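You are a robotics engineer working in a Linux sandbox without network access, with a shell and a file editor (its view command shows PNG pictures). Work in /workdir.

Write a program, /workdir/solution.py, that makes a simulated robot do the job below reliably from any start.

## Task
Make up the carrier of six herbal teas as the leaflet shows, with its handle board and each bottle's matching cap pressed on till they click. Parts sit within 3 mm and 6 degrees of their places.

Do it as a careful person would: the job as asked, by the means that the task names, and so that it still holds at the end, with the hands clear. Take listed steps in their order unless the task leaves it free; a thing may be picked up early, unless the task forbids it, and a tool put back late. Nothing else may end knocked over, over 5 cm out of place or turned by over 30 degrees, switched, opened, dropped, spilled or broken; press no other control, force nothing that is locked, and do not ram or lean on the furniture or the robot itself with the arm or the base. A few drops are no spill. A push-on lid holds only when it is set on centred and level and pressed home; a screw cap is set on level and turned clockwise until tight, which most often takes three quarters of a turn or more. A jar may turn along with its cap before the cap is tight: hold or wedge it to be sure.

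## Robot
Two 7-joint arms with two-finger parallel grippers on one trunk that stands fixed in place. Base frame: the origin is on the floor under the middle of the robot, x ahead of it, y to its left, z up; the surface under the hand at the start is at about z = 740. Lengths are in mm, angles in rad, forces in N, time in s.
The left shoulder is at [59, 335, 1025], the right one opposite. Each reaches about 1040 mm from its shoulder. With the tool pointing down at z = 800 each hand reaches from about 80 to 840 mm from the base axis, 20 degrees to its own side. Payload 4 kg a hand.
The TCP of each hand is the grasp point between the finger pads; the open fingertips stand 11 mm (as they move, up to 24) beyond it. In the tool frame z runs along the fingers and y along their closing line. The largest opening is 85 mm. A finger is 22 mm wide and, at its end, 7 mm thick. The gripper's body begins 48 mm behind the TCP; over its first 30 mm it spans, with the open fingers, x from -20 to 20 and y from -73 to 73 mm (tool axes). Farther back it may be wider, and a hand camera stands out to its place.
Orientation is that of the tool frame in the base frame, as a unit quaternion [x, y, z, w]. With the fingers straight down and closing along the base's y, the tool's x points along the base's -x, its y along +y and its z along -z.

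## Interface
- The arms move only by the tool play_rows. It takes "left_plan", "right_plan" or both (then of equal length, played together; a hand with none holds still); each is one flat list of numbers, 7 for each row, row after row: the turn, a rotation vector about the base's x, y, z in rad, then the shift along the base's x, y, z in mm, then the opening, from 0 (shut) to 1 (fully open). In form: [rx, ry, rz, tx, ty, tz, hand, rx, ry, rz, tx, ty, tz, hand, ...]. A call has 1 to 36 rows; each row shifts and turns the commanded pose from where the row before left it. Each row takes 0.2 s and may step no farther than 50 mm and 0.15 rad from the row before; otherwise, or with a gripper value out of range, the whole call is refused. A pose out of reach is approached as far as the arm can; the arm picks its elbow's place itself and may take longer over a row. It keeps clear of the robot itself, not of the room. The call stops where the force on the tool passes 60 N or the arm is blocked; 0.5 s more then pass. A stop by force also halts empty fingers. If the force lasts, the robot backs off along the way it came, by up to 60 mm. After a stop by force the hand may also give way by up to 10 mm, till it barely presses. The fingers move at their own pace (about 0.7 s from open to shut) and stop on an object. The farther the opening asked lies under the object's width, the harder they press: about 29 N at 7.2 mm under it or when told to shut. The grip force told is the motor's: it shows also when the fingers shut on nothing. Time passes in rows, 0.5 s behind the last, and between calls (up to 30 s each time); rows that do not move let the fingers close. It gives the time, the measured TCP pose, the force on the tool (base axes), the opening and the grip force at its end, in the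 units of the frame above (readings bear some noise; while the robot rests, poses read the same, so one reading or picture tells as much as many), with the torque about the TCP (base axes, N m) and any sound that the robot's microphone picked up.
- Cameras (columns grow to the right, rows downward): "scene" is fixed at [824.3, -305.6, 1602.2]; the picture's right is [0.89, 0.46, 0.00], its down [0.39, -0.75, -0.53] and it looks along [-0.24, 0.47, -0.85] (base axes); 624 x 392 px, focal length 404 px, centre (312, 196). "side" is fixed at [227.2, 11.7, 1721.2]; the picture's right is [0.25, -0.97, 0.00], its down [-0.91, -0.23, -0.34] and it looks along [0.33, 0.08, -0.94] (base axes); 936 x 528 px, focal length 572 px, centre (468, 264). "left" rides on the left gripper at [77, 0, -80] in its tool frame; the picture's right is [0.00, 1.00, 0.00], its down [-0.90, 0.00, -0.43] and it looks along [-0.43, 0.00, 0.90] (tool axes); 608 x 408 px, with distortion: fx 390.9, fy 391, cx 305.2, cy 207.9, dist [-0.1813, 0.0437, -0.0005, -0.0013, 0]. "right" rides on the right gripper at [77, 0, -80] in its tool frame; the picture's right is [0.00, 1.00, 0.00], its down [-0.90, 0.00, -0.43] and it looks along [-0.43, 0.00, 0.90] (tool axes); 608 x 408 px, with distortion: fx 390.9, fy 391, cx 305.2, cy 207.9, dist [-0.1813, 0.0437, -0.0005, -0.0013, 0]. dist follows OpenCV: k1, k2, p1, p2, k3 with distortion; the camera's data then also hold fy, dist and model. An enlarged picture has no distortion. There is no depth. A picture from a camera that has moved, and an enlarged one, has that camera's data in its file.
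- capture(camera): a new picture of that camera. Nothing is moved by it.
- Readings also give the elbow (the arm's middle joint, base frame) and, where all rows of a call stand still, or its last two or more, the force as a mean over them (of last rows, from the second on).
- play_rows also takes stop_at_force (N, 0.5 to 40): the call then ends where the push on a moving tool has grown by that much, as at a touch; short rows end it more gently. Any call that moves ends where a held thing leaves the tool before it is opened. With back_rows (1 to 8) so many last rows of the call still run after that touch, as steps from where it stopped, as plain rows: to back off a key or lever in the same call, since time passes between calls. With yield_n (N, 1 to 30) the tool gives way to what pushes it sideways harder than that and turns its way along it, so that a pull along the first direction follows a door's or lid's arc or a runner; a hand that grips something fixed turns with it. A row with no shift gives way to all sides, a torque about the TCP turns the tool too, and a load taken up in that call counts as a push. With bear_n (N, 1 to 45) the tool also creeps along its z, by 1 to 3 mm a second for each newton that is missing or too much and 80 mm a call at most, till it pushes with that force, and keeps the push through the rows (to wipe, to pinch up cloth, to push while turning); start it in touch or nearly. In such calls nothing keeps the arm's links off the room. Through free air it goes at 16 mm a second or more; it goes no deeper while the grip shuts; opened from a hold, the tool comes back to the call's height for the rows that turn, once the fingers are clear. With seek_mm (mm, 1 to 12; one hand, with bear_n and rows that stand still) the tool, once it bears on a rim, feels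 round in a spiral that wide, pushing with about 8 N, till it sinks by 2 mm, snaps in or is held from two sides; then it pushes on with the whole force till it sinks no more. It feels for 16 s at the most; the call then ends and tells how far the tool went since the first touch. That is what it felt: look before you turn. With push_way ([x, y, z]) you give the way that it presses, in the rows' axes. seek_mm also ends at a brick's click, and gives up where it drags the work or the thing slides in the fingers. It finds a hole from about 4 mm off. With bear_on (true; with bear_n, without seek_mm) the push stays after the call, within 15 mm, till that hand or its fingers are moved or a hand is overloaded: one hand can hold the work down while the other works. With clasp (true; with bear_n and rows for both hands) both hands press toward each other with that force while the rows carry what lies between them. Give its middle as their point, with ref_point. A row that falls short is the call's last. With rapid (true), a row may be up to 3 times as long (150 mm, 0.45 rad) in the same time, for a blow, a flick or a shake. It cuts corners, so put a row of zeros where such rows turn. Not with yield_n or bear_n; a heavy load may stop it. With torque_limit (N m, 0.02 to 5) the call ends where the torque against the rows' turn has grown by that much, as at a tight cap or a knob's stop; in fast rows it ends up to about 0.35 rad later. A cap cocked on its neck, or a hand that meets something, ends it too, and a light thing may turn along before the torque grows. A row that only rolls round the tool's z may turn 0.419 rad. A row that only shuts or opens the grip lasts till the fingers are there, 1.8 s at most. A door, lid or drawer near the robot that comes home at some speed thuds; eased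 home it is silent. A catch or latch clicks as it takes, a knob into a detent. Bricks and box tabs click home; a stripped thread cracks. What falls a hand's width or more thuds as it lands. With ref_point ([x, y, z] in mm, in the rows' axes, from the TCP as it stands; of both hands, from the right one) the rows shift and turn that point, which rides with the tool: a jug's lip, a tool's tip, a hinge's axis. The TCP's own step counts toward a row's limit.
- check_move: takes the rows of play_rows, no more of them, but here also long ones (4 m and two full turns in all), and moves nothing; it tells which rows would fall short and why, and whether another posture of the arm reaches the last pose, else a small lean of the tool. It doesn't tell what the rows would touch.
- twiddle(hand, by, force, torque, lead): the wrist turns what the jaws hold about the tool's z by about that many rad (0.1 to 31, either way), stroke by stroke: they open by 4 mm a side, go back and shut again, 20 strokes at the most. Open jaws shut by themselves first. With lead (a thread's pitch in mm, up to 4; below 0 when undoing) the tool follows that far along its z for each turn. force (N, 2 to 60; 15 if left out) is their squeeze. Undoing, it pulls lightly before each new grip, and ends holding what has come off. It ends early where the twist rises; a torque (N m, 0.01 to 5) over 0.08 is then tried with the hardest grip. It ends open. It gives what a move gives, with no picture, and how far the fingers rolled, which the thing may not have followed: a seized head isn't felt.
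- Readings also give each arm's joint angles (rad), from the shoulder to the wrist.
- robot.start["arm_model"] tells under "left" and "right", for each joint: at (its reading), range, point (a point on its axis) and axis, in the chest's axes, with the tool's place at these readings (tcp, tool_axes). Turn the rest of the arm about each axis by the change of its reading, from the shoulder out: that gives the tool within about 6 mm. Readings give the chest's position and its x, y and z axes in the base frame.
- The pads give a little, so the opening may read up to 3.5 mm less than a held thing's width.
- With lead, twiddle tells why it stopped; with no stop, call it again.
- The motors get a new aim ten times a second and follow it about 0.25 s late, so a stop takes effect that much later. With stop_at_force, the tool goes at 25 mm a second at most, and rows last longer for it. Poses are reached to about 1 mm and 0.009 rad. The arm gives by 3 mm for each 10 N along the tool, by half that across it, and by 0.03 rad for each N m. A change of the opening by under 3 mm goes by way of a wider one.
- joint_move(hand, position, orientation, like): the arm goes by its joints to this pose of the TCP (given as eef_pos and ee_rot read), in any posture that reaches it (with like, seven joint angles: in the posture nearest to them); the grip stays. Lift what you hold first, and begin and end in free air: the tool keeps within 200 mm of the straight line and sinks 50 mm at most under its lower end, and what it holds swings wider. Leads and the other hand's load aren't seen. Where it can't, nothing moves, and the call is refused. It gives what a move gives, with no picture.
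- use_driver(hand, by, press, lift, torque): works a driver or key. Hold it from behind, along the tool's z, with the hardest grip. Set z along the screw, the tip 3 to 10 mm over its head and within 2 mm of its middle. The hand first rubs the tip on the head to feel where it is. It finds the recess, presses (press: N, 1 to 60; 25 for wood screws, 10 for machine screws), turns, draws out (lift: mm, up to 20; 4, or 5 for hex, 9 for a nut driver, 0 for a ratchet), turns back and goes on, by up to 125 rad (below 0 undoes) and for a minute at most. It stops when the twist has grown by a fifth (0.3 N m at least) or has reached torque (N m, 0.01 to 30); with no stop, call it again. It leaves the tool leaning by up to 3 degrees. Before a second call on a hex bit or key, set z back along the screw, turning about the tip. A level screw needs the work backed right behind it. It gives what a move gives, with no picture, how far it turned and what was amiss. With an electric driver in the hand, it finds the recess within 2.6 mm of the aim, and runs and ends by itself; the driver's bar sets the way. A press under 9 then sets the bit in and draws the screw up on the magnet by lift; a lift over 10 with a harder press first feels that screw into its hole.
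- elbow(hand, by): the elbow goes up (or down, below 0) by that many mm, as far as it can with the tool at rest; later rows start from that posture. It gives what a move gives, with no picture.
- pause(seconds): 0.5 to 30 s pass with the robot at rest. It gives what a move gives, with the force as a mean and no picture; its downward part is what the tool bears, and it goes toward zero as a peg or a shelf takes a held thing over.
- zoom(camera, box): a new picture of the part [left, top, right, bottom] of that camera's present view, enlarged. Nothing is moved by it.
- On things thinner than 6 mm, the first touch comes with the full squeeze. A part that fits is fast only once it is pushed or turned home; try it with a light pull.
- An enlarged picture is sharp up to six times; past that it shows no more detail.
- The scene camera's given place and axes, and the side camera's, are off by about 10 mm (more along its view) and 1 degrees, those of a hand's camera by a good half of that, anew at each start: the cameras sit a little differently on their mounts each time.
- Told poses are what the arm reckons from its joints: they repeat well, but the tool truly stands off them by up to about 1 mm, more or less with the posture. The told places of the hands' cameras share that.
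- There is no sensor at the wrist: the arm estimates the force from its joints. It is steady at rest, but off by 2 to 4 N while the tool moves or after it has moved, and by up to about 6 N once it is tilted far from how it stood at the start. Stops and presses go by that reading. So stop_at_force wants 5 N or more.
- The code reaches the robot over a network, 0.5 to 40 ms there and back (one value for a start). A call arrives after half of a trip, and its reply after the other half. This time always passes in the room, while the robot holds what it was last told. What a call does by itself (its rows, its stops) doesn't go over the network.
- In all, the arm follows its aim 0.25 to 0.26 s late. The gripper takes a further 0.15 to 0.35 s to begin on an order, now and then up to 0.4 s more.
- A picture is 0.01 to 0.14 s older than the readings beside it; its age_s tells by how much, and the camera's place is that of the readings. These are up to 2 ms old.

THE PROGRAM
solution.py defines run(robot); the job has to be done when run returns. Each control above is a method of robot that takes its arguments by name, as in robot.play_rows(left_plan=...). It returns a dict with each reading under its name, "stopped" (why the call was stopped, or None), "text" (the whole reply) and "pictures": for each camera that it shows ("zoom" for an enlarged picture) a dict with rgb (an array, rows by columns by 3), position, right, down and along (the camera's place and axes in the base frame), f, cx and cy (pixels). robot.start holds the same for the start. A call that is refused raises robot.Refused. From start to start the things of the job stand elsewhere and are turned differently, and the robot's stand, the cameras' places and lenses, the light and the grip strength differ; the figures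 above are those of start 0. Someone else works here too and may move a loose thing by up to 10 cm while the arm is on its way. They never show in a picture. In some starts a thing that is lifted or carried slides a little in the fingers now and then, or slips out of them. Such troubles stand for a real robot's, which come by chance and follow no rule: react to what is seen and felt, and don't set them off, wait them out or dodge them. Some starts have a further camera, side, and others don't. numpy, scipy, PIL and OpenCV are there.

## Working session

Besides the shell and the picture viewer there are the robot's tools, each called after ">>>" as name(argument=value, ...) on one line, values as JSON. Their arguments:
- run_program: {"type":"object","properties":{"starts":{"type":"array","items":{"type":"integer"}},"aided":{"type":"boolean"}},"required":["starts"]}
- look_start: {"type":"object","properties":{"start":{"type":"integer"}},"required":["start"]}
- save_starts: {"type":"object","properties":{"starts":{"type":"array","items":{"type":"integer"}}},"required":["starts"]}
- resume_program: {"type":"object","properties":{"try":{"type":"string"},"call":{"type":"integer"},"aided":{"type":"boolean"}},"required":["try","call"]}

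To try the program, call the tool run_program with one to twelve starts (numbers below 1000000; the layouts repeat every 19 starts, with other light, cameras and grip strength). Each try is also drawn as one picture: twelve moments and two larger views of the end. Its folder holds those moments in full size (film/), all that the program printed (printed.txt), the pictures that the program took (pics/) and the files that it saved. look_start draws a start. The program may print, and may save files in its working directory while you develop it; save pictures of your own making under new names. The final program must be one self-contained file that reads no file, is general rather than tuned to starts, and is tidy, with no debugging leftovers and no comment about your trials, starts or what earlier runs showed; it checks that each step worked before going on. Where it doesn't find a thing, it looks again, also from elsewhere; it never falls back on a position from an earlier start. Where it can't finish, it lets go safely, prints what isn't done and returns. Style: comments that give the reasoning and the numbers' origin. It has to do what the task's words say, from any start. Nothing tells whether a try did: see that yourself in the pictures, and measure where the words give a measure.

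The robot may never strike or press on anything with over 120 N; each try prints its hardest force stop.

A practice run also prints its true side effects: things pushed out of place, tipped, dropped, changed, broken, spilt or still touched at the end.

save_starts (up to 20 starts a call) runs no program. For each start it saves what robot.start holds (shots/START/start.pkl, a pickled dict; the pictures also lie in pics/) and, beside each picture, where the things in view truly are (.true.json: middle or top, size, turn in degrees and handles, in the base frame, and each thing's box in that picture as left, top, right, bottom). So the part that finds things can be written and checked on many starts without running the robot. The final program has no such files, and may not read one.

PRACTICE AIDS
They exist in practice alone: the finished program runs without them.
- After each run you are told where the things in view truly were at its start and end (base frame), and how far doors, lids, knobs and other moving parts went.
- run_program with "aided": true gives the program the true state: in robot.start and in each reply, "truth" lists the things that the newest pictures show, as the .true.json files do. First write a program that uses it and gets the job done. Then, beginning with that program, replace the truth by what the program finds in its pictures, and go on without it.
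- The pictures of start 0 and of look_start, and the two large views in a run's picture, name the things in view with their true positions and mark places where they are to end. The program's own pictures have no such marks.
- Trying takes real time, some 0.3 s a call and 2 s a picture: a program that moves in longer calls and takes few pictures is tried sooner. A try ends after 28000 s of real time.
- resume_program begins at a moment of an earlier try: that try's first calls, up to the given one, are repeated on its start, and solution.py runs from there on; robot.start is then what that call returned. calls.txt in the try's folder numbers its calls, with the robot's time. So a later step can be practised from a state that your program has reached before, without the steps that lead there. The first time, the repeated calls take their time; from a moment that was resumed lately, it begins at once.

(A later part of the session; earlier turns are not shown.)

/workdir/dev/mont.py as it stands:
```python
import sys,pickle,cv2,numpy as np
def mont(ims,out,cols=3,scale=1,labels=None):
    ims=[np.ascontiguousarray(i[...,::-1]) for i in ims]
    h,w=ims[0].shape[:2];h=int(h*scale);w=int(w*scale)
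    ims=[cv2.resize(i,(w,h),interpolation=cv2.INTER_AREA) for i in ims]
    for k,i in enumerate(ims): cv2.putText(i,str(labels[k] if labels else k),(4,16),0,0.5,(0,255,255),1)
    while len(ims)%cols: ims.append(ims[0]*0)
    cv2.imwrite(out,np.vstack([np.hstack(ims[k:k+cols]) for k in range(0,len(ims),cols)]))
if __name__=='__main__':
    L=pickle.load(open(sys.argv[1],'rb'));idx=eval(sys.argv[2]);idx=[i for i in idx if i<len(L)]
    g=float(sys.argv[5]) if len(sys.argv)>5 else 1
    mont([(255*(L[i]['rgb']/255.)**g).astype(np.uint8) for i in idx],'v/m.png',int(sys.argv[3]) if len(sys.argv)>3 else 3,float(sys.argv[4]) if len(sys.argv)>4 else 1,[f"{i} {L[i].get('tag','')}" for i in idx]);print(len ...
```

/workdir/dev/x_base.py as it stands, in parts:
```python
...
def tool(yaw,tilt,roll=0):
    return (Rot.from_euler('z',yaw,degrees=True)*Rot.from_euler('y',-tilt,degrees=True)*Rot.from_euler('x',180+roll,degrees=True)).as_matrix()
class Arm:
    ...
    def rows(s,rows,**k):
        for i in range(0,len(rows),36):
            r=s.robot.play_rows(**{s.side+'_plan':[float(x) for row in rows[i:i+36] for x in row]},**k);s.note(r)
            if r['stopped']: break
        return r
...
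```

```bash
cd /workdir; sed -e 's/ q \[[^]]*\] elb \[[^]]*\]//; s/ {}//; s/rot err \[[^]]*\]//' runs/004_start0/printed.txt | grep -v "^left go\|^right go" | head -90
```

```text
   TRUTH wooden bottle carrier [632.0, 126.0, 771.0] -95.0 0 [740.0, 802.0]
   TRUTH handle board [749.0, -115.0, 829.0] 0.0 0 [744.0, 914.0]
  grip 5.2 26.6 [-0.2  1.2  0.2]
   TRUTH handle board [604.0, -325.0, 896.0] 45.0 1 [811.0, 981.0]
   TRUTH short divider [749.0, -35.0, 777.0] 0.0 0 [744.0, 810.0]
  grip 5.2 26.4 [ 0.1  0.8 -0.8]
   TRUTH short divider [635.0, 156.0, 840.0] -5.0 0 [806.0, 873.0]
  down [628.3 156.  858.8] [ 0.3  0.7 -1.2] 4.8 None []
  down [628.5 156.  819.3] [-0.3  0.6  2.1] 5.2 stopped in row 20 (left hand): the force on the tool changed by as much as was asked; the commanded pose now lies on the row's line, as far along as the tool got ["stopped in row 20 (left hand): the force on the tool changed by as much as was asked; the commanded pose now lies on the row's line, as far along as the tool got"]
  grip 22.0 0.0 [-0.5  0.5  0.7]
   TRUTH short divider [635.0, 156.0, 781.0] -5.0 0 [748.0, 814.0]
   TRUTH short divider [749.0, -75.0, 777.0] 0.0 0 [744.0, 810.0]
  grip 4.8 26.3 [-0.4  1.9 -0.6]
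   TRUTH short divider [629.0, 95.0, 839.0] -5.0 0 [806.0, 872.0]
  down [623.6  96.5 857.1] [-0.5  0.4 -1. ] 5.2 None []
  down [623.6  96.4 817.7] [-1.5  1.2  1. ] 5.2 stopped in row 20 (left hand): the force on the tool changed by as much as was asked; the commanded pose now lies on the row's line, as far along as the tool got ["stopped in row 20 (left hand): the force on the tool changed by as much as was asked; the commanded pose now lies on the row's line, as far along as the tool got"]
  grip 22.0 0.0 [-1.8  0.5  0. ]
   TRUTH short divider [630.0, 96.0, 781.0] -5.0 0 [748.0, 814.0]
   TRUTH handle board [634.0, 126.0, 901.0] 85.0 0 [816.0, 987.0]
  down [633.2 120.9 959.3] [0.  0.  1.4] 5.2 None []
  down [632.5 119.6 917.4] [-2.6 -1.   1.7] 5.2 stopped in row 20 (right hand): the force on the tool changed by as much as was asked; the commanded pose now lies on the row's line, as far along as the tool got ['heard: snap', "stopped in row 20 (right hand): the force on the tool changed by as much as was asked; the commanded pose now lies on the row's line, as far along as the tool got"]
   TRUTH handle board [633.0, 126.0, 833.0] 85.0 0 [748.0, 918.0]
  down [632.4 119.6 917.1] [-6.1 -5.3 19.5] 5.2 None []
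   TRUTH handle board [633.0, 126.0, 833.0] 85.0 0 [748.0, 918.0]
  grip 24.8 0.1 [1.2 1.3 0.1]
   TRUTH handle board [633.0, 126.0, 833.0] 85.0 0 [748.0, 918.0]
   TRUTH wooden bottle carrier [633.0, 126.0, 771.0] -95.0 0 [740.0, 802.0]
   TRUTH yellow tea bottle [445.0, 190.0, 802.0] -4.0 0 [740.0, 864.0]
   TRUTH yellow tea bottle [739.0, 405.0, 802.0] 34.0 0 [740.0, 864.0]
   TRUTH yellow tea bottle [445.0, 190.0, 802.0] -4.0 0 [740.0, 864.0]
  grip 30.4 28.7 [0.3 0.6 0.4]
   TRUTH yellow tea bottle [668.0, 183.0, 879.0] -9.0 0 [816.0, 941.0]
  down [664.  183.7 928.3] [-0.2  0.2 -0.7] 30.4 None []
  down [664.2 183.3 884.8] [ 0.8  0.9 -1. ] 30.4 stopped in row 21 (left hand): the force on the tool changed by as much as was asked; the commanded pose now lies on the row's line, as far along as the tool got ["stopped in row 21 (left hand): the force on the tool changed by as much as was asked; the commanded pose now lies on the row's line, as far along as the tool got"]
  grip 45.6 0.0 [0.7 0.9 0.7]
   TRUTH yellow tea bottle [668.0, 182.0, 810.0] -8.0 0 [748.0, 872.0]
   TRUTH yellow tea bottle [739.0, 405.0, 802.0] 34.0 0 [740.0, 864.0]
  grip 30.0 29.1 [-0.2  0.2 -1.3]
   TRUTH yellow tea bottle [608.0, 189.0, 879.0] 30.0 1 [816.0, 941.0]
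  down [602.2 189.6 928.3] [ 0.2 -0.3 -2.3] 30.0 None []
  down [601.9 189.5 884.5] [-0.1  1.4 -1.7] 30.0 stopped in row 21 (left hand): the force on the tool changed by as much as was asked; the commanded pose now lies on the row's line, as far along as the tool got ["stopped in row 21 (left hand): the force on the tool changed by as much as was asked; the commanded pose now lies on the row's line, as far along as the tool got"]
  grip 46.4 0.2 [ 0.8  0.5 -0.2]
   TRUTH yellow tea bottle [607.0, 188.0, 810.0] 30.0 0 [748.0, 872.0]
   TRUTH red tea bottle [720.0, 289.0, 802.0] 9.0 0 [740.0, 864.0]
   TRUTH red tea bottle [521.0, 288.0, 802.0] 50.0 0 [740.0, 864.0]
   TRUTH red tea bottle [521.0, 288.0, 802.0] 50.0 0 [740.0, 864.0]
  grip 30.4 29.1 [-0.9  2.6  1.6]
   TRUTH red tea bottle [681.0, 126.0, 882.0] 50.0 19 [812.0, 952.0]
  down [658.4 122.9 936.7] [ 0.8 -0.6 -1.9] 30.4 stopped in row 13 (left hand): the force on the tool changed by as much as was asked; the commanded pose now lies on the row's line, as far along as the tool got ["stopped in row 13 (left hand): the force on the tool changed by as much as was asked; the commanded pose now lies on the row's line, as far along as the tool got"]
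  down [658.5 122.4 936.6] [ 1.5 -1.3 -2.1] 30.4 stopped in row 4 (left hand): the force on the tool changed by as much as was asked; the commanded pose now lies on the row's line, as far along as the tool got ["stopped in row 4 (left hand): the force on the tool changed by as much as was asked; the commanded pose now lies on the row's line, as far along as the tool got"]
  grip 46.0 0.1 [ 0.5 -0.5  0.3]
   TRUTH red tea bottle [669.0, 126.0, 860.0] 54.0 19 [790.0, 930.0]
   TRUTH red tea bottle [720.0, 289.0, 802.0] 9.0 0 [740.0, 864.0]
  grip 30.0 29.3 [ 0.1 -0.8 -1.2]
   TRUTH red tea bottle [585.0, 142.0, 879.0] 6.0 24 [808.0, 950.0]
  down [595.7 128.6 950.4] [ 1.4  0.2 -1.2] 30.8 stopped in row 6 (left hand): the force on the tool changed by as much as was asked; the commanded pose now lies on the row's line, as far along as the tool got ["stopped in row 6 (left hand): the force on the tool changed by as much as was asked; the commanded pose now lies on the row's line, as far along as the tool got"]
  down [595.8 128.7 950.3] [-0.5  0.1  0.1] 30.8 stopped in row 4 (left hand): the force on the tool changed by as much as was asked; the commanded pose now lies on the row's line, as far along as the tool got ["stopped in row 4 (left hand): the force on the tool changed by as much as was asked; the commanded pose now lies on the row's line, as far along as the tool got"]
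  grip 46.0 0.0 [0.2 1.2 0.7]
   TRUTH red tea bottle [599.0, 129.0, 860.0] 93.0 16 [792.0, 927.0]
   TRUTH green tea bottle [630.0, 303.0, 802.0] -11.0 0 [740.0, 864.0]
   TRUTH green tea bottle [506.0, 373.0, 802.0] 14.0 0 [740.0, 864.0]
   TRUTH green tea bottle [506.0, 373.0, 802.0] 14.0 0 [740.0, 864.0]
  grip 30.4 28.8 [-0.4  0.7 -1.5]
   TRUTH green tea bottle [687.0, 68.0, 884.0] 9.0 32 [818.0, 950.0]
  down [654.9  64.1 928. ] [1.7 0.  0.4] 30.4 None []
  down [655.1  63.6 911.7] [ 1.  -0.1 -1.8] 30.0 stopped in row 10 (left hand): the force on the tool changed by as much as was asked; the commanded pose now lies on the row's line, as far along as the tool got ["stopped in row 10 (left hand): the force on the tool changed by as much as was asked; the commanded pose now lies on the row's line, as far along as the tool got"]
  grip 45.6 0.0 [ 0.2 -0.9 -0.5]
   TRUTH green tea bottle [809.0, 16.0, 765.0] 158.0 90 [739.0, 791.0]
   TRUTH green tea bottle [630.0, 303.0, 802.0] -11.0 0 [740.0, 864.0]
  grip 30.0 29.1 [-0.6  0.  -0.9]
   TRUTH green tea bottle [569.0, 77.0, 883.0] -19.0 33 [817.0, 950.0]
  down [590.2  68.2 928.3] [-0.7 -0.6  1.3] 30.4 None []
  down [589.7  67.4 915.4] [-2.3 -0.3  1.5] 30.0 stopped in row 8 (left hand): the force on the tool changed by as much as was asked; the commanded pose now lies on the row's line, as far along as the tool got ["stopped in row 8 (left hand): the force on the tool changed by as much as was asked; the commanded pose now lies on the row's line, as far along as the tool got"]
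  grip 45.6 0.0 [-0.4  0.3 -0.3]
   TRUTH green tea bottle [437.0, 52.0, 765.0] -84.0 90 [736.0, 795.0]
   TRUTH yellow bottle cap [575.0, -34.0, 747.0] 62.0 0 [740.0, 755.0]
   TRUTH yellow bottle cap [444.0, -34.0, 747.0] 71.0 0 [740.0, 755.0]
   TRUTH yellow bottle cap [444.0, -34.0, 747.0] 71.0 0 [740.0, 755.0]
  grip 37.2 28.6 [-0.5  0.7  0.7]
   TRUTH yellow bottle cap [668.0, 182.0, 882.0] 67.0 1 [874.0, 889.0]
  down [665.3 183.1 887.4] [-0.9  0.1  0.4] 37.2 stopped in row 19 (left hand): the force on the tool changed by as much as was asked; the commanded pose now lies on the row's line, as far along as the tool got ['heard: snap', "stopped in row 19 (left hand): the force on the tool changed by as much as was asked; the commanded pose now lies on the row's line, as far along as the tool got"]
  down [667.  182.  887.1] [-3.8  1.5 19.6] 36.9 None []
   TRUTH yellow bottle cap [671.0, 182.0, 868.0] 68.0 1 [861.0, 876.0]
  grip 50.0 0.1 [-1.  -0.7 -0.6]
   TRUTH yellow bottle cap [670.0, 182.0, 868.0] 68.0 0 [861.0, 876.0]
   TRUTH yellow bottle cap [575.0, -34.0, 747.0] 62.0 0 [740.0, 755.0]
  grip 38.0 28.6 [0.4 0.2 1. ]
   TRUTH yellow bottle cap [608.0, 187.0, 881.0] 57.0 0 [873.0, 889.0]
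  down [602.1 188.4 887. ] [ 0.6 -0.3  0.7] 38.0 stopped in row 18 (left hand): the force on the tool changed by as much as was asked; the commanded pose now lies on the row's line, as far along as the tool got ['heard: snap', "stopped in row 18 (left hand): the force on the tool changed by as much as was asked; the commanded pose now lies on the row's line, as far along as the tool got"]
  down [603.7 187.7 885.2] [-3.4  1.7 19.7] 38.0 None []
```

```bash
cd /workdir
sed -e 's/ q \[[^]]*\] elb \[[^]]*\]//; s/ {}//' runs/004_start0/printed.txt | grep "^left go\|^right go" | sed -n '8,38p' | cut -c1-100; python3 - <<'EOF'
import pickle
L=pickle.load(open('/workdir/runs/004_start0/log.pkl','rb'))
print([(i,l['tag']) for i,l in enumerate(L) if i<13 or i>45 or 23<i<30])
EOF
python3 dev/mont.py runs/004_start0/log.pkl "[0,2,5,6,7,8,24,25,26,48,49,51]" 3 0.9 0.7
```

```text
right go [ 600. -330.  980.] -> [ 600.5 -330.1  979.9] rot err [-0.26 -0.21 -0.17] F [ 0.6  2.7 -0.3
left go [742.8 -35.  884.2] -> [742.2 -34.6 884.2] rot err [-0.31 -0.04 -0.19] F [-0.4  2.1 -1.2] w 
left go [742.8 -35.  814.2] -> [743.  -35.4 815.2] rot err [0.11 0.11 0.03] F [-0.1  0.7 -1.1] w 23.
left go [742.8 -35.  894.2] -> [742.5 -35.  894.2] rot err [0. 0. 0.] F [ 0.1  1.9 -1.6] w 5.2 
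left go [628.7 156.3 883.3] -> [628.7 155.4 883.8] rot err [ 0.21 -0.03 -0.14] F [ 0.  -0.8 -1.4] w 
left go [628.7 156.3 877.3] -> [629.2 156.8 876.4] rot err [ 0.21 -0.16 -0.14] F [ 0.1  0.  -0.5] w 
left go [628.7 156.3 877.3] -> [628.6 156.  877.8] rot err [-0.11  0.46  0.37] F [-0.9  0.8 -1.4] w 
left go [628.5 156.  899.2] -> [628.  156.  898.9] rot err [-0.01 -0.25 -0.  ] F [-0.2  1.7 -1.2] w 
left go [742.8 -75.  884.2] -> [743.8 -75.2 885.1] rot err [ 0.09 -0.18  0.14] F [ 0.3  2.2 -1.6] w 
left go [742.8 -75.  814.2] -> [742.5 -75.4 813.7] rot err [0. 0. 0.] F [-0.7  1.5 -0.7] w 24.0 
left go [742.8 -75.  894.2] -> [742.7 -75.5 894.3] rot err [ 0.11 -0.    0.02] F [ 1.3  1.3 -1.5] w 
left go [622.8  96.3 881.7] -> [622.6  96.5 881.7] rot err [-0.09  0.21 -0.32] F [-0.2  1.7 -1. ] w 
left go [622.8  96.3 875.7] -> [622.8  96.2 875.7] rot err [-0.08  0.21  0.15] F [-0.6  1.  -0.8] w 
left go [622.8  96.3 875.7] -> [622.8  96.3 875.5] rot err [ 0.15 -0.27  0.08] F [-0.6  0.8  0.1] w 
left go [623.6  96.4 897.7] -> [623.   96.7 897.7] rot err [0. 0. 0.] F [-0.2 -0.5 -2.3] w 22.0 
left go [ 500.  300. 1020.] -> [ 499.6  299.7 1020.2] rot err [-0.08 -0.07 -0.24] F [ 0.1 -0.2  0. ]
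right go [ 600. -150. 1000.] -> [ 599.8 -149.4 1000.6] rot err [ 0.28 -0.12  0.05] F [ 1.8 -0.8 -1.6
right go [633.1 120.3 993. ] -> [633.1 121.  993.5] rot err [-0.23  0.05  0.1 ] F [ 0.9  0.9 -0.7] w
right go [633.1 120.3 985. ] -> [632.9 119.4 984.4] rot err [-0.15 -0.03  0.08] F [-0.4 -0.4 -0.3] w
right go [633.1 120.3 985. ] -> [633.7 120.7 985.4] rot err [0.26 0.21 0.09] F [-1.2  0.2  0.5] w 4.
right go [633.1 119.8 966.8] -> [633.2 121.2 952.9] rot err [ 0.68 -0.21  0.02] F [0.5 2.7 0.1] w 24
right go [ 520. -350. 1020.] -> [ 519.9 -351.2 1019.2] rot err [-0.29 -0.12 -0.14] F [0.4 0.8 0.8] w
left go [440.9 190.  976.2] -> [440.5 189.6 975.5] rot err [-0.25 -0.24  0.21] F [0.8 1.4 0.5] w 50.
left go [440.9 190.  876.2] -> [441.4 190.5 876.5] rot err [ 0.11 -0.    0.01] F [0.  0.4 0.9] w 50.
left go [ 440.9  190.  1011.2] -> [ 440.6  190.8 1011. ] rot err [0. 0. 0.] F [ 0.3  1.7 -3.1] w 30.
left go [ 680.7  283.1 1011.8] -> [ 681.1  282.8 1011.9] rot err [-0.05  0.34 -0.29] F [-2.4  1.9 -2
left go [672.  183.5 966.8] -> [672.2 183.6 966.6] rot err [ 0.11 -0.12  0.3 ] F [-0.7  0.8 -2.7] w 
left go [664.  184.2 953.8] -> [664.4 185.1 954.2] rot err [ 0.03 -0.12 -0.16] F [ 1.7  0.8 -0.8] w 
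left go [664.  184.2 953.8] -> [663.9 183.7 953.1] rot err [ 0.03 -0.12 -0.16] F [ 0.8  0.9 -1.7] w 
left go [664.3 183.3 984.9] -> [663.7 183.8 985. ] rot err [ 0.1  -0.    0.12] F [-0.6  1.4 -0.9] w 
left go [731.7 405.  975.4] -> [731.2 405.  974.4] rot err [-0.26 -0.05  0.19] F [ 0.1  0.7 -0.3] w 
[(0, 'dpre'), (1, 'dgrip'), (2, 'dover'), (3, 'dpre'), (4, 'dgrip'), (5, 'dover'), (6, 'bpre'), (7, 'bgrip'), (8, 'bover'), (9, 'bpre'), (10, 'bgrip'), (11, 'bover'), (12, 'bpre'), (24, 'cpre'), (25, 'cgrip'), (26, 'cover'), (27, 'cdone'), (28, 'cpre'), (29, 'cgrip'), (46, 'cover'), (47, 'cdone'), (48, 'hpre'), (49, 'hgrip'), (50, 'hheld'), (51, 'hover')]
52
```

View /workdir/v/m.png

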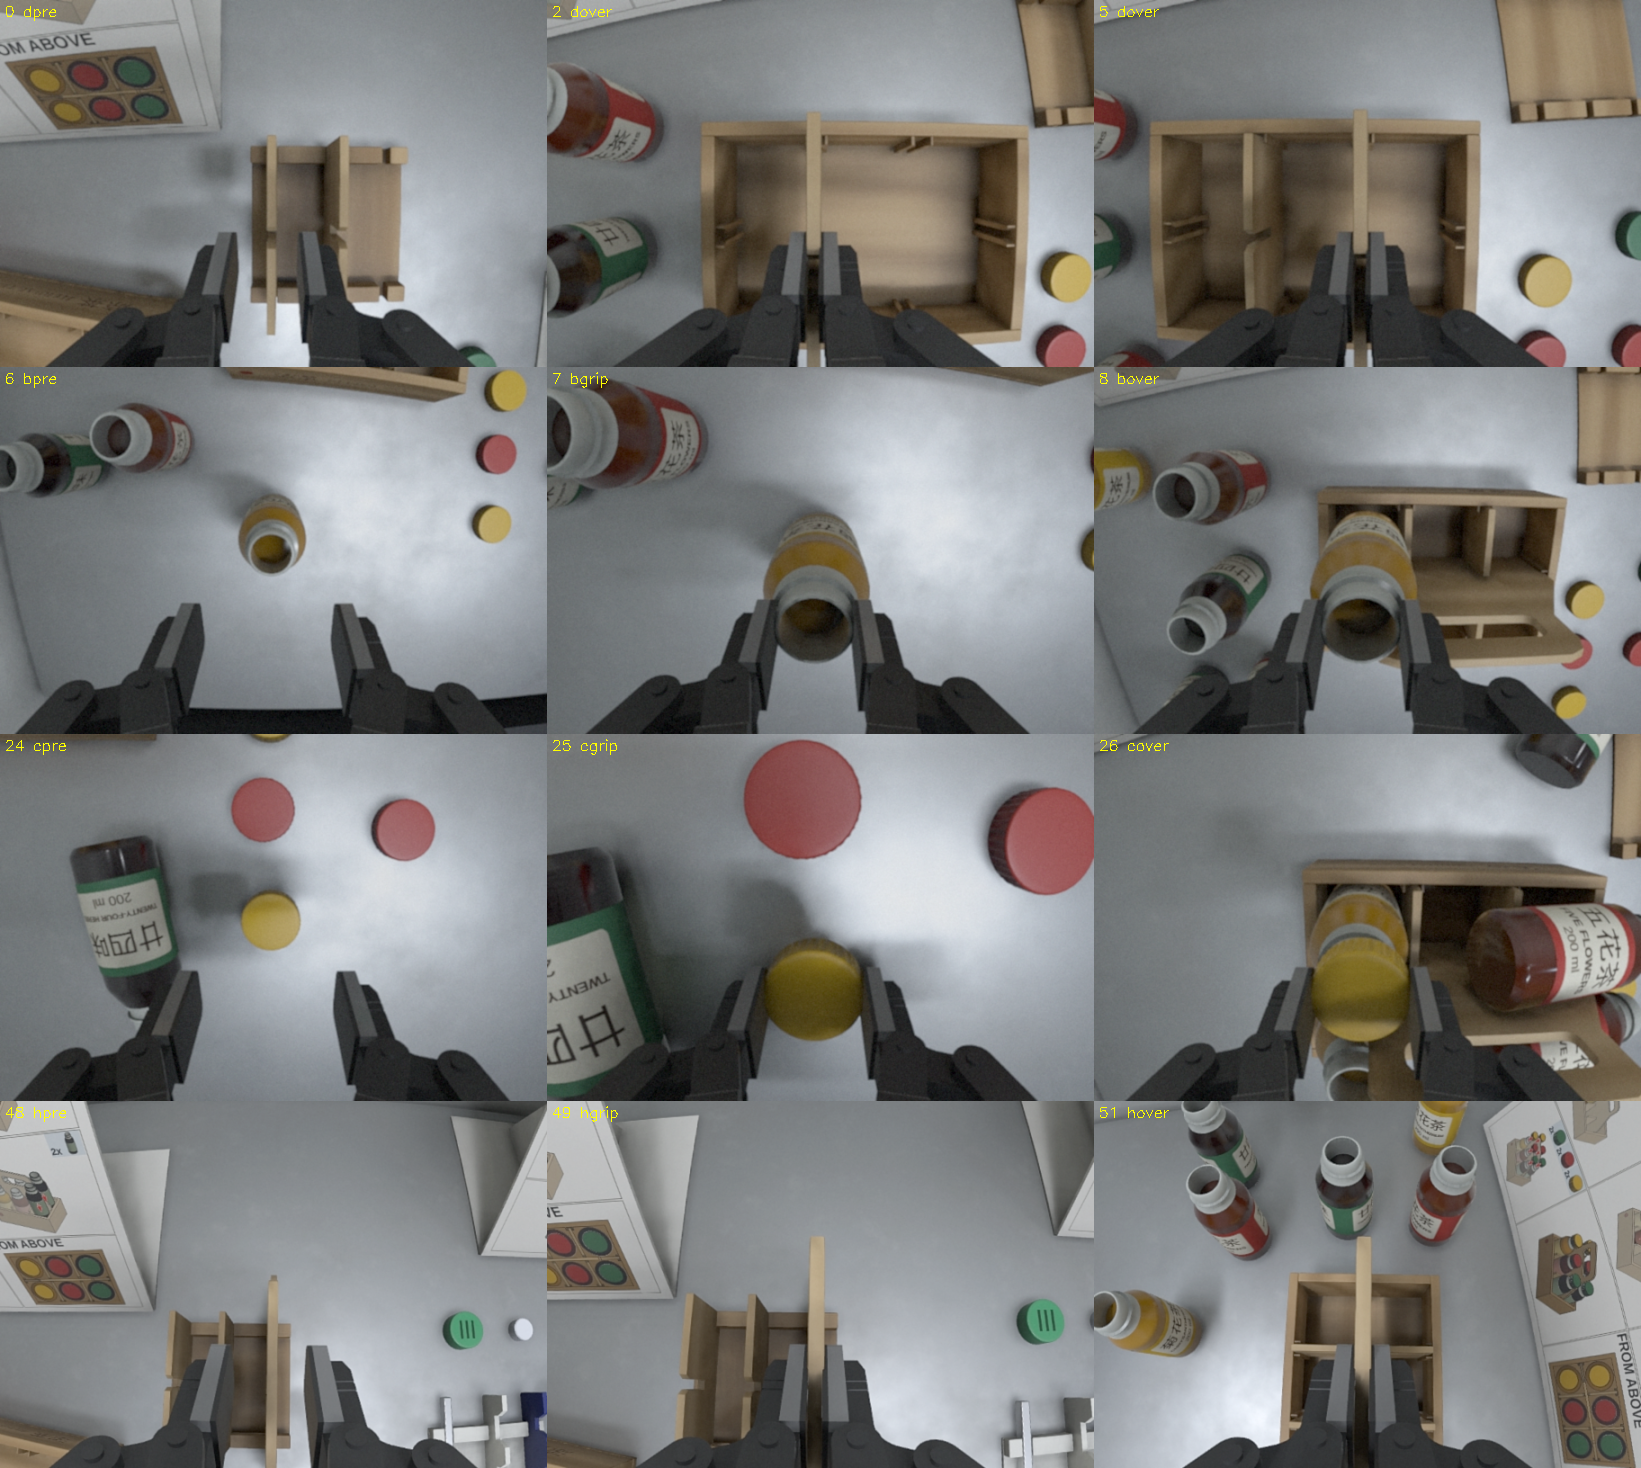

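```bash
cd /workdir
cat dev/x_base.py > solution.py; cat >> solution.py <<'EOF'
import builtins
LOG=open('log.txt','w')
def print(*a): builtins.print(*a,file=LOG,flush=True)
def tip(w): return 10.5+np.sqrt(57.15**2-(w/2-5)**2)-43.04
Z=np.array([0,0,1.])
def run(robot):
    L=Arm(robot,'left');Rr=Arm(robot,'right')
    try: job(robot,L,Rr)
    finally: pickle.dump(L.log+Rr.log,open('log.pkl','wb'))
def go(A,p=None,R=None,grip=None,step=35):
    p=A.p if p is None else np.array(p,float);R=A.R if R is None else R
    if grip is not None:A.grip=grip
    rv=Rot.from_matrix(R@A.R.T).as_rotvec();d=p-A.p
    n=int(max(1,np.ceil(np.linalg.norm(d)/step),np.ceil(np.linalg.norm(rv)/0.14)))
    r=A.rows([[*(rv/n),*(d/n),A.grip]]*n)
    x=[l for l in r['text'].split('\n') if l.split(':')[0].split('_')[0].split(' ')[0] not in('left','right','chest','time')]
    if x: print('  !!',r['time'],A.p,A.w,x)
def see(robot,A,name,near,tag):
    r=robot.capture(camera=A.side);T=[t for t in r['truth'] if name in t['name']]
    T.sort(key=lambda t:np.linalg.norm(np.array(t['centre'])-near))
    if not T: print(tag,name,'unseen');return near
    t=T[0];c=np.array(t['centre']);print(tag,name,c,'tilt',t['tilt'],'rel',(c-A.p).round(1),'w',A.w,'t',A.r['time']);return c
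def job(robot,L,Rr):
    T=robot.start['truth']
    go(Rr,[500,-300,1050],tool(100,0));go(Rr,[520,-300,1050],tool(0,10))
    go(L,[480,200,1040],tool(-100,0));go(L,[520,150,1000],tool(0,15))
    def first(name,key): return np.array(sorted([t['centre'] for t in T if name in t['name']],key=key)[0])
    for A,name,c,tilt,dz,w,lift,via in((L,'divider',first('divider',lambda c:-c[1]),25,33-9,.28,80,[-100,100,0]),(Rr,'handle',first('handle',lambda c:0),40,85-9,.3,80,[-130,-100,0]),
        (L,'tea',first('tea',lambda c:c[0]),12,62-11,.6,135,[100,-100,0]),(L,'cap',first('cap',lambda c:c[0]),10,-2.5,.62,150,[50,-50,0]),(L,'tea',first('tea',lambda c:c[1]),12,62-11,.6,135,[50,-100,0]),(L,'cap',first('cap',lambda c:-c[1]),10,-2.5,.62,150,[50,-50,0])):
        R=tool(0,tilt);k=tip(5)-12 if tilt>20 else tip(35)
        for _ in range(2):
            p=c+dz*Z-R[:,2]*k
            go(A,np.r_[A.p[:2],1000]);go(A,np.r_[p[:2],max(p[2]+90,930)],R,grip=w)
            c2=see(robot,A,name,c,'pre  ')
            if np.linalg.norm(c2-c)<2:break
            print('   MOVED',c,c2);c=c2
        p=c+dz*Z-R[:,2]*k
        go(A,p,step=20);go(A,grip=0);print('grip ',(c-A.p).round(1),A.w)
        go(A,p+lift*Z,step=15);go(A,p+lift*Z+via,step=20);go(A,p+lift*Z,step=20);go(A,p+20*Z,step=20)
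        see(robot,A,name,c+20*Z,'carry')
        A.rows([[0,0,0,0,0,-4,0]]*6,stop_at_force=7);go(A,grip=w);go(A,p+90*Z)
        if A is Rr: go(A,[520,-300,1050],tool(0,10))
        if name=='divider': go(A,[520,200,1000],tool(0,15))
EOF
```

```text
(no output)
```

>>> run_program(starts=[1,2,3,4,5,6,7,8], aided=true)

```text
start 1: the program ran to its end; ended at 131 s after 84 calls; force stops 0; side effects: none; picture: runs/005_start1/film.png
truly, at the start (base frame, mm): wooden bottle carrier middle [700.0, 107.0, 771.0], turned -82.0 degrees; short divider middle [749.0, -35.0, 777.0], turned 0.0 degrees; short divider middle [749.0, -75.0, 777.0], turned 0.0 degrees; yellow tea bottle middle [548.0, 186.0, 802.0], turned -64.0 degrees; yellow tea bottle middle [721.0, 387.0, 802.0], turned 47.0 degrees; red tea bottle middle [752.0, 296.0, 802.0], turned 30.0 degrees; red tea bottle middle [617.0, 420.0, 802.0], turned 1.0 degrees; green tea bottle middle [664.0, 280.0, 802.0], turned 4.0 degrees; green tea bottle middle [461.0, 271.0, 802.0], turned -7.0 degrees; handle board middle [749.0, -115.0, 829.0], turned 0.0 degrees; yellow bottle cap middle [577.0, 47.0, 747.0], turned 78.0 degrees; yellow bottle cap middle [503.0, -189.0, 747.0], turned 97.0 degrees; red bottle cap middle [526.0, -113.0, 747.0], turned 79.0 degrees; red bottle cap middle [404.0, 82.0, 747.0], turned 116.0 degrees; green bottle cap middle [667.0, -163.0, 747.0], turned 61.0 degrees; green bottle cap middle [492.0, -13.0, 747.0], turned 80.0 degrees
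truly, at the end (base frame, mm): wooden bottle carrier middle [700.0, 107.0, 771.0], turned -82.0 degrees; short divider middle [746.0, -35.0, 777.0], turned 0.0 degrees; short divider middle [749.0, -75.0, 777.0], turned 0.0 degrees; yellow tea bottle middle [547.0, 185.0, 802.0], turned -64.0 degrees; yellow tea bottle middle [721.0, 387.0, 802.0], turned 47.0 degrees; red tea bottle middle [752.0, 296.0, 802.0], turned 30.0 degrees; red tea bottle middle [617.0, 420.0, 802.0], turned 1.0 degrees; green tea bottle middle [664.0, 280.0, 802.0], turned 4.0 degrees; green tea bottle middle [462.0, 269.0, 802.0], turned -7.0 degrees; handle board middle [750.0, -115.0, 829.0], turned 0.0 degrees; yellow bottle cap middle [577.0, 47.0, 747.0], turned 78.0 degrees; yellow bottle cap middle [503.0, -189.0, 747.0], turned 97.0 degrees; red bottle cap middle [526.0, -113.0, 747.0], turned 79.0 degrees; red bottle cap middle [404.0, 82.0, 747.0], turned 115.0 degrees; green bottle cap middle [667.0, -163.0, 747.0], turned 61.0 degrees; green bottle cap middle [492.0, -13.0, 747.0], turned 80.0 degrees

start 2: the program ran to its end; ended at 127 s after 84 calls; force stops 0; side effects: none; picture: runs/005_start2/film.png
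truly, at the start (base frame, mm): wooden bottle carrier middle [650.0, 115.0, 771.0], turned -83.0 degrees; short divider middle [749.0, -35.0, 777.0], turned 0.0 degrees; short divider middle [749.0, -75.0, 777.0], turned 0.0 degrees; yellow tea bottle middle [483.0, 255.0, 802.0], turned -5.0 degrees; yellow tea bottle middle [751.0, 410.0, 802.0], turned 55.0 degrees; red tea bottle middle [721.0, 323.0, 802.0], turned 9.0 degrees; red tea bottle middle [643.0, 386.0, 802.0], turned 6.0 degrees; green tea bottle middle [554.0, 278.0, 802.0], turned -5.0 degrees; green tea bottle middle [476.0, 331.0, 802.0], turned 0.0 degrees; handle board middle [749.0, -115.0, 829.0], turned 0.0 degrees; yellow bottle cap middle [600.0, -34.0, 747.0], turned 95.0 degrees; yellow bottle cap middle [435.0, -178.0, 747.0], turned 66.0 degrees; red bottle cap middle [410.0, -11.0, 747.0], turned 74.0 degrees; red bottle cap middle [505.0, 44.0, 747.0], turned 58.0 degrees; green bottle cap middle [552.0, -186.0, 747.0], turned 98.0 degrees; green bottle cap middle [474.0, -36.0, 747.0], turned 102.0 degrees
truly, at the end (base frame, mm): wooden bottle carrier middle [650.0, 115.0, 771.0], turned -83.0 degrees; short divider middle [750.0, -35.0, 777.0], turned 0.0 degrees; short divider middle [749.0, -75.0, 777.0], turned 0.0 degrees; yellow tea bottle middle [483.0, 255.0, 802.0], turned -5.0 degrees; yellow tea bottle middle [751.0, 410.0, 802.0], turned 55.0 degrees; red tea bottle middle [721.0, 323.0, 802.0], turned 9.0 degrees; red tea bottle middle [643.0, 386.0, 802.0], turned 6.0 degrees; green tea bottle middle [554.0, 278.0, 802.0], turned -5.0 degrees; green tea bottle middle [477.0, 331.0, 802.0], turned 0.0 degrees; handle board middle [752.0, -115.0, 829.0], turned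 0.0 degrees; yellow bottle cap middle [600.0, -34.0, 747.0], turned 95.0 degrees; yellow bottle cap middle [435.0, -178.0, 747.0], turned 66.0 degrees; red bottle cap middle [410.0, -11.0, 747.0], turned 75.0 degrees; red bottle cap middle [504.0, 44.0, 747.0], turned 58.0 degrees; green bottle cap middle [552.0, -186.0, 747.0], turned 98.0 degrees; green bottle cap middle [474.0, -36.0, 747.0], turned 102.0 degrees

start 3: the program ran to its end; ended at 92 s after 84 calls; force stops 0; side effects: none; picture: runs/005_start3/film.png
truly, at the start (base frame, mm): wooden bottle carrier middle [671.0, 121.0, 771.0], turned -102.0 degrees; short divider middle [749.0, -35.0, 777.0], turned 0.0 degrees; short divider middle [749.0, -75.0, 777.0], turned 0.0 degrees; yellow tea bottle middle [460.0, 211.0, 802.0], turned -3.0 degrees; yellow tea bottle middle [804.0, 373.0, 802.0], turned 43.0 degrees; red tea bottle middle [710.0, 314.0, 802.0], turned 27.0 degrees; red tea bottle middle [609.0, 375.0, 802.0], turned -5.0 degrees; green tea bottle middle [535.0, 173.0, 802.0], turned 19.0 degrees; green tea bottle middle [538.0, 290.0, 802.0], turned 15.0 degrees; handle board middle [749.0, -115.0, 829.0], turned 0.0 degrees; yellow bottle cap middle [467.0, 60.0, 747.0], turned 115.0 degrees; yellow bottle cap middle [436.0, -117.0, 747.0], turned 91.0 degrees; red bottle cap middle [410.0, -50.0, 747.0], turned 52.0 degrees; red bottle cap middle [546.0, -23.0, 747.0], turned 91.0 degrees; green bottle cap middle [514.0, -181.0, 747.0], turned 124.0 degrees; green bottle cap middle [588.0, -136.0, 747.0], turned 92.0 degrees
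truly, at the end (base frame, mm): wooden bottle carrier middle [671.0, 121.0, 771.0], turned -102.0 degrees; short divider middle [749.0, -35.0, 777.0], turned 0.0 degrees; short divider middle [749.0, -75.0, 777.0], turned 0.0 degrees; yellow tea bottle middle [459.0, 210.0, 802.0], turned -3.0 degrees; yellow tea bottle middle [804.0, 373.0, 802.0], turned 43.0 degrees; red tea bottle middle [710.0, 314.0, 802.0], turned 27.0 degrees; red tea bottle middle [609.0, 375.0, 802.0], turned -5.0 degrees; green tea bottle middle [535.0, 173.0, 802.0], turned 19.0 degrees; green tea bottle middle [538.0, 290.0, 802.0], turned 15.0 degrees; handle board middle [750.0, -115.0, 829.0], turned 0.0 degrees; yellow bottle cap middle [467.0, 60.0, 747.0], turned 115.0 degrees; yellow bottle cap middle [436.0, -117.0, 747.0], turned 91.0 degrees; red bottle cap middle [410.0, -50.0, 747.0], turned 52.0 degrees; red bottle cap middle [546.0, -23.0, 747.0], turned 91.0 degrees; green bottle cap middle [514.0, -181.0, 747.0], turned 124.0 degrees; green bottle cap middle [588.0, -136.0, 747.0], turned 92.0 degrees

start 4: the program ran to its end; ended at 129 s after 84 calls; force stops 0; side effects: none; picture: runs/005_start4/film.png
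truly, at the start (base frame, mm): wooden bottle carrier middle [631.0, 123.0, 771.0], turned -82.0 degrees; short divider middle [749.0, -35.0, 777.0], turned 0.0 degrees; short divider middle [749.0, -75.0, 777.0], turned 0.0 degrees; yellow tea bottle middle [470.0, 278.0, 802.0], turned -62.0 degrees; yellow tea bottle middle [727.0, 390.0, 802.0], turned 59.0 degrees; red tea bottle middle [703.0, 290.0, 802.0], turned 46.0 degrees; red tea bottle middle [642.0, 429.0, 802.0], turned 17.0 degrees; green tea bottle middle [571.0, 303.0, 802.0], turned 1.0 degrees; green tea bottle middle [450.0, 366.0, 802.0], turned -38.0 degrees; handle board middle [753.0, -115.0, 829.0], turned 0.0 degrees; yellow bottle cap middle [476.0, 48.0, 747.0], turned 77.0 degrees; yellow bottle cap middle [457.0, -190.0, 747.0], turned 105.0 degrees; red bottle cap middle [505.0, -89.0, 747.0], turned 97.0 degrees; red bottle cap middle [574.0, -27.0, 747.0], turned 73.0 degrees; green bottle cap middle [598.0, -167.0, 747.0], turned 81.0 degrees; green bottle cap middle [624.0, -105.0, 747.0], turned 79.0 degrees
truly, at the end (base frame, mm): wooden bottle carrier middle [631.0, 123.0, 771.0], turned -82.0 degrees; short divider middle [751.0, -35.0, 777.0], turned 0.0 degrees; short divider middle [749.0, -75.0, 777.0], turned 0.0 degrees; yellow tea bottle middle [471.0, 278.0, 802.0], turned -62.0 degrees; yellow tea bottle middle [727.0, 390.0, 802.0], turned 59.0 degrees; red tea bottle middle [703.0, 290.0, 802.0], turned 46.0 degrees; red tea bottle middle [642.0, 429.0, 802.0], turned 17.0 degrees; green tea bottle middle [571.0, 303.0, 802.0], turned 1.0 degrees; green tea bottle middle [450.0, 366.0, 802.0], turned -38.0 degrees; handle board middle [759.0, -118.0, 829.0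], turned 0.0 degrees; yellow bottle cap middle [476.0, 48.0, 747.0], turned 77.0 degrees; yellow bottle cap middle [458.0, -191.0, 747.0], turned 105.0 degrees; red bottle cap middle [505.0, -89.0, 747.0], turned 97.0 degrees; red bottle cap middle [574.0, -27.0, 747.0], turned 73.0 degrees; green bottle cap middle [598.0, -167.0, 747.0], turned 81.0 degrees; green bottle cap middle [624.0, -105.0, 747.0], turned 79.0 degrees

start 5: the program ran to its end; ended at 92 s after 84 calls; force stops 0; side effects: none; picture: runs/005_start5/film.png
truly, at the start (base frame, mm): wooden bottle carrier middle [609.0, 114.0, 771.0], turned -101.0 degrees; short divider middle [749.0, -35.0, 777.0], turned 0.0 degrees; short divider middle [749.0, -75.0, 777.0], turned 0.0 degrees; yellow tea bottle middle [432.0, 223.0, 802.0], turned -28.0 degrees; yellow tea bottle middle [793.0, 385.0, 802.0], turned 47.0 degrees; red tea bottle middle [744.0, 226.0, 802.0], turned 40.0 degrees; red tea bottle middle [636.0, 423.0, 802.0], turned 20.0 degrees; green tea bottle middle [611.0, 275.0, 802.0], turned -21.0 degrees; green tea bottle middle [500.0, 323.0, 802.0], turned -30.0 degrees; handle board middle [749.0, -115.0, 829.0], turned 0.0 degrees; yellow bottle cap middle [483.0, 61.0, 747.0], turned 99.0 degrees; yellow bottle cap middle [449.0, -103.0, 747.0], turned 62.0 degrees; red bottle cap middle [599.0, -43.0, 747.0], turned 103.0 degrees; red bottle cap middle [448.0, -14.0, 747.0], turned 101.0 degrees; green bottle cap middle [515.0, -45.0, 747.0], turned 106.0 degrees; green bottle cap middle [607.0, -137.0, 747.0], turned 119.0 degrees
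truly, at the end (base frame, mm): wooden bottle carrier middle [609.0, 114.0, 771.0], turned -101.0 degrees; short divider middle [749.0, -35.0, 777.0], turned 0.0 degrees; short divider middle [749.0, -75.0, 777.0], turned 0.0 degrees; yellow tea bottle middle [434.0, 221.0, 802.0], turned -28.0 degrees; yellow tea bottle middle [793.0, 385.0, 802.0], turned 47.0 degrees; red tea bottle middle [744.0, 226.0, 802.0], turned 40.0 degrees; red tea bottle middle [636.0, 423.0, 802.0], turned 20.0 degrees; green tea bottle middle [611.0, 275.0, 802.0], turned -21.0 degrees; green tea bottle middle [500.0, 323.0, 802.0], turned -30.0 degrees; handle board middle [748.0, -115.0, 829.0], turned 0.0 degrees; yellow bottle cap middle [483.0, 61.0, 747.0], turned 99.0 degrees; yellow bottle cap middle [449.0, -103.0, 747.0], turned 62.0 degrees; red bottle cap middle [599.0, -43.0, 747.0], turned 103.0 degrees; red bottle cap middle [448.0, -14.0, 747.0], turned 101.0 degrees; green bottle cap middle [515.0, -45.0, 747.0], turned 106.0 degrees; green bottle cap middle [607.0, -137.0, 747.0], turned 119.0 degrees

start 6: the program ran to its end; ended at 125 s after 84 calls; force stops 0; side effects: none; picture: runs/005_start6/film.png
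truly, at the start (base frame, mm): wooden bottle carrier middle [685.0, 117.0, 771.0], turned -98.0 degrees; short divider middle [749.0, -35.0, 777.0], turned 0.0 degrees; short divider middle [749.0, -75.0, 777.0], turned 0.0 degrees; yellow tea bottle middle [452.0, 229.0, 802.0], turned -73.0 degrees; yellow tea bottle middle [725.0, 406.0, 802.0], turned 51.0 degrees; red tea bottle middle [723.0, 288.0, 802.0], turned 39.0 degrees; red tea bottle middle [629.0, 420.0, 802.0], turned 48.0 degrees; green tea bottle middle [550.0, 247.0, 802.0], turned -16.0 degrees; green tea bottle middle [470.0, 361.0, 802.0], turned -40.0 degrees; handle board middle [749.0, -115.0, 829.0], turned 0.0 degrees; yellow bottle cap middle [647.0, -39.0, 747.0], turned 97.0 degrees; yellow bottle cap middle [420.0, -42.0, 747.0], turned 111.0 degrees; red bottle cap middle [517.0, -115.0, 747.0], turned 74.0 degrees; red bottle cap middle [547.0, 25.0, 747.0], turned 89.0 degrees; green bottle cap middle [688.0, -196.0, 747.0], turned 95.0 degrees; green bottle cap middle [613.0, -144.0, 747.0], turned 126.0 degrees
truly, at the end (base frame, mm): wooden bottle carrier middle [685.0, 117.0, 771.0], turned -98.0 degrees; short divider middle [750.0, -35.0, 777.0], turned 0.0 degrees; short divider middle [749.0, -75.0, 777.0], turned 0.0 degrees; yellow tea bottle middle [452.0, 228.0, 802.0], turned -73.0 degrees; yellow tea bottle middle [725.0, 406.0, 802.0], turned 51.0 degrees; red tea bottle middle [723.0, 288.0, 802.0], turned 39.0 degrees; red tea bottle middle [629.0, 420.0, 802.0], turned 48.0 degrees; green tea bottle middle [550.0, 247.0, 802.0], turned -16.0 degrees; green tea bottle middle [470.0, 361.0, 802.0], turned -40.0 degrees; handle board middle [758.0, -119.0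, 836.0], turned 0.0 degrees; yellow bottle cap middle [647.0, -39.0, 747.0], turned 97.0 degrees; yellow bottle cap middle [420.0, -42.0, 747.0], turned 110.0 degrees; red bottle cap middle [517.0, -115.0, 747.0], turned 74.0 degrees; red bottle cap middle [548.0, 25.0, 747.0], turned 89.0 degrees; green bottle cap middle [688.0, -196.0, 747.0], turned 95.0 degrees; green bottle cap middle [613.0, -144.0, 747.0], turned 126.0 degrees

start 7: the program ran to its end; ended at 125 s after 84 calls; force stops 0; side effects: none; picture: runs/005_start7/film.png
truly, at the start (base frame, mm): wooden bottle carrier middle [697.0, 129.0, 771.0], turned -83.0 degrees; short divider middle [749.0, -35.0, 777.0], turned 0.0 degrees; short divider middle [749.0, -75.0, 777.0], turned 0.0 degrees; yellow tea bottle middle [437.0, 212.0, 802.0], turned -59.0 degrees; yellow tea bottle middle [736.0, 391.0, 802.0], turned 37.0 degrees; red tea bottle middle [715.0, 305.0, 802.0], turned 41.0 degrees; red tea bottle middle [628.0, 425.0, 802.0], turned 4.0 degrees; green tea bottle middle [571.0, 285.0, 802.0], turned 15.0 degrees; green tea bottle middle [450.0, 358.0, 802.0], turned 11.0 degrees; handle board middle [749.0, -115.0, 829.0], turned 0.0 degrees; yellow bottle cap middle [495.0, 55.0, 747.0], turned 127.0 degrees; yellow bottle cap middle [480.0, -158.0, 747.0], turned 103.0 degrees; red bottle cap middle [407.0, -6.0, 747.0], turned 113.0 degrees; red bottle cap middle [501.0, -42.0, 747.0], turned 78.0 degrees; green bottle cap middle [591.0, -202.0, 747.0], turned 128.0 degrees; green bottle cap middle [591.0, -96.0, 747.0], turned 55.0 degrees
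truly, at the end (base frame, mm): wooden bottle carrier middle [697.0, 129.0, 771.0], turned -83.0 degrees; short divider middle [744.0, -35.0, 777.0], turned 0.0 degrees; short divider middle [749.0, -75.0, 777.0], turned 0.0 degrees; yellow tea bottle middle [438.0, 212.0, 802.0], turned -59.0 degrees; yellow tea bottle middle [736.0, 391.0, 802.0], turned 37.0 degrees; red tea bottle middle [715.0, 305.0, 802.0], turned 41.0 degrees; red tea bottle middle [628.0, 425.0, 802.0], turned 4.0 degrees; green tea bottle middle [571.0, 285.0, 802.0], turned 15.0 degrees; green tea bottle middle [450.0, 358.0, 802.0], turned 11.0 degrees; handle board middle [746.0, -115.0, 829.0], turned 0.0 degrees; yellow bottle cap middle [496.0, 55.0, 747.0], turned 127.0 degrees; yellow bottle cap middle [480.0, -158.0, 747.0], turned 103.0 degrees; red bottle cap middle [409.0, -7.0, 747.0], turned 113.0 degrees; red bottle cap middle [501.0, -42.0, 747.0], turned 78.0 degrees; green bottle cap middle [591.0, -202.0, 747.0], turned 128.0 degrees; green bottle cap middle [591.0, -96.0, 747.0], turned 55.0 degrees

start 8: the program ran to its end; ended at 122 s after 84 calls; force stops 0; side effects: none; picture: runs/005_start8/film.png
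truly, at the start (base frame, mm): wooden bottle carrier middle [619.0, 126.0, 771.0], turned -93.0 degrees; short divider middle [749.0, -35.0, 777.0], turned 0.0 degrees; short divider middle [749.0, -75.0, 777.0], turned 0.0 degrees; yellow tea bottle middle [486.0, 240.0, 802.0], turned -45.0 degrees; yellow tea bottle middle [745.0, 408.0, 802.0], turned 48.0 degrees; red tea bottle middle [765.0, 174.0, 802.0], turned 44.0 degrees; red tea bottle middle [639.0, 400.0, 802.0], turned 30.0 degrees; green tea bottle middle [709.0, 297.0, 802.0], turned 23.0 degrees; green tea bottle middle [515.0, 334.0, 802.0], turned -7.0 degrees; handle board middle [749.0, -115.0, 829.0], turned 0.0 degrees; yellow bottle cap middle [650.0, -69.0, 747.0], turned 122.0 degrees; yellow bottle cap middle [426.0, -73.0, 747.0], turned 52.0 degrees; red bottle cap middle [426.0, 20.0, 747.0], turned 57.0 degrees; red bottle cap middle [439.0, 86.0, 747.0], turned 92.0 degrees; green bottle cap middle [517.0, -196.0, 747.0], turned 74.0 degrees; green bottle cap middle [493.0, -56.0, 747.0], turned 108.0 degrees
truly, at the end (base frame, mm): wooden bottle carrier middle [619.0, 126.0, 771.0], turned -93.0 degrees; short divider middle [749.0, -35.0, 777.0], turned 0.0 degrees; short divider middle [749.0, -75.0, 777.0], turned 0.0 degrees; yellow tea bottle middle [486.0, 241.0, 802.0], turned -45.0 degrees; yellow tea bottle middle [745.0, 408.0, 802.0], turned 48.0 degrees; red tea bottle middle [791.0, 252.0, 765.0], turned -20.0 degrees; red tea bottle middle [639.0, 400.0, 802.0], turned 30.0 degrees; green tea bottle middle [709.0, 297.0, 802.0], turned 23.0 degrees; green tea bottle middle [515.0, 334.0, 802.0], turned -7.0 degrees; handle board middle [769.0, -114.0, 829.0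], turned 0.0 degrees; yellow bottle cap middle [650.0, -69.0, 747.0], turned 122.0 degrees; yellow bottle cap middle [426.0, -73.0, 747.0], turned 39.0 degrees; red bottle cap middle [426.0, 20.0, 747.0], turned 57.0 degrees; red bottle cap middle [438.0, 85.0, 747.0], turned 107.0 degrees; green bottle cap middle [517.0, -196.0, 747.0], turned 74.0 degrees; green bottle cap middle [493.0, -56.0, 747.0], turned 108.0 degrees
```

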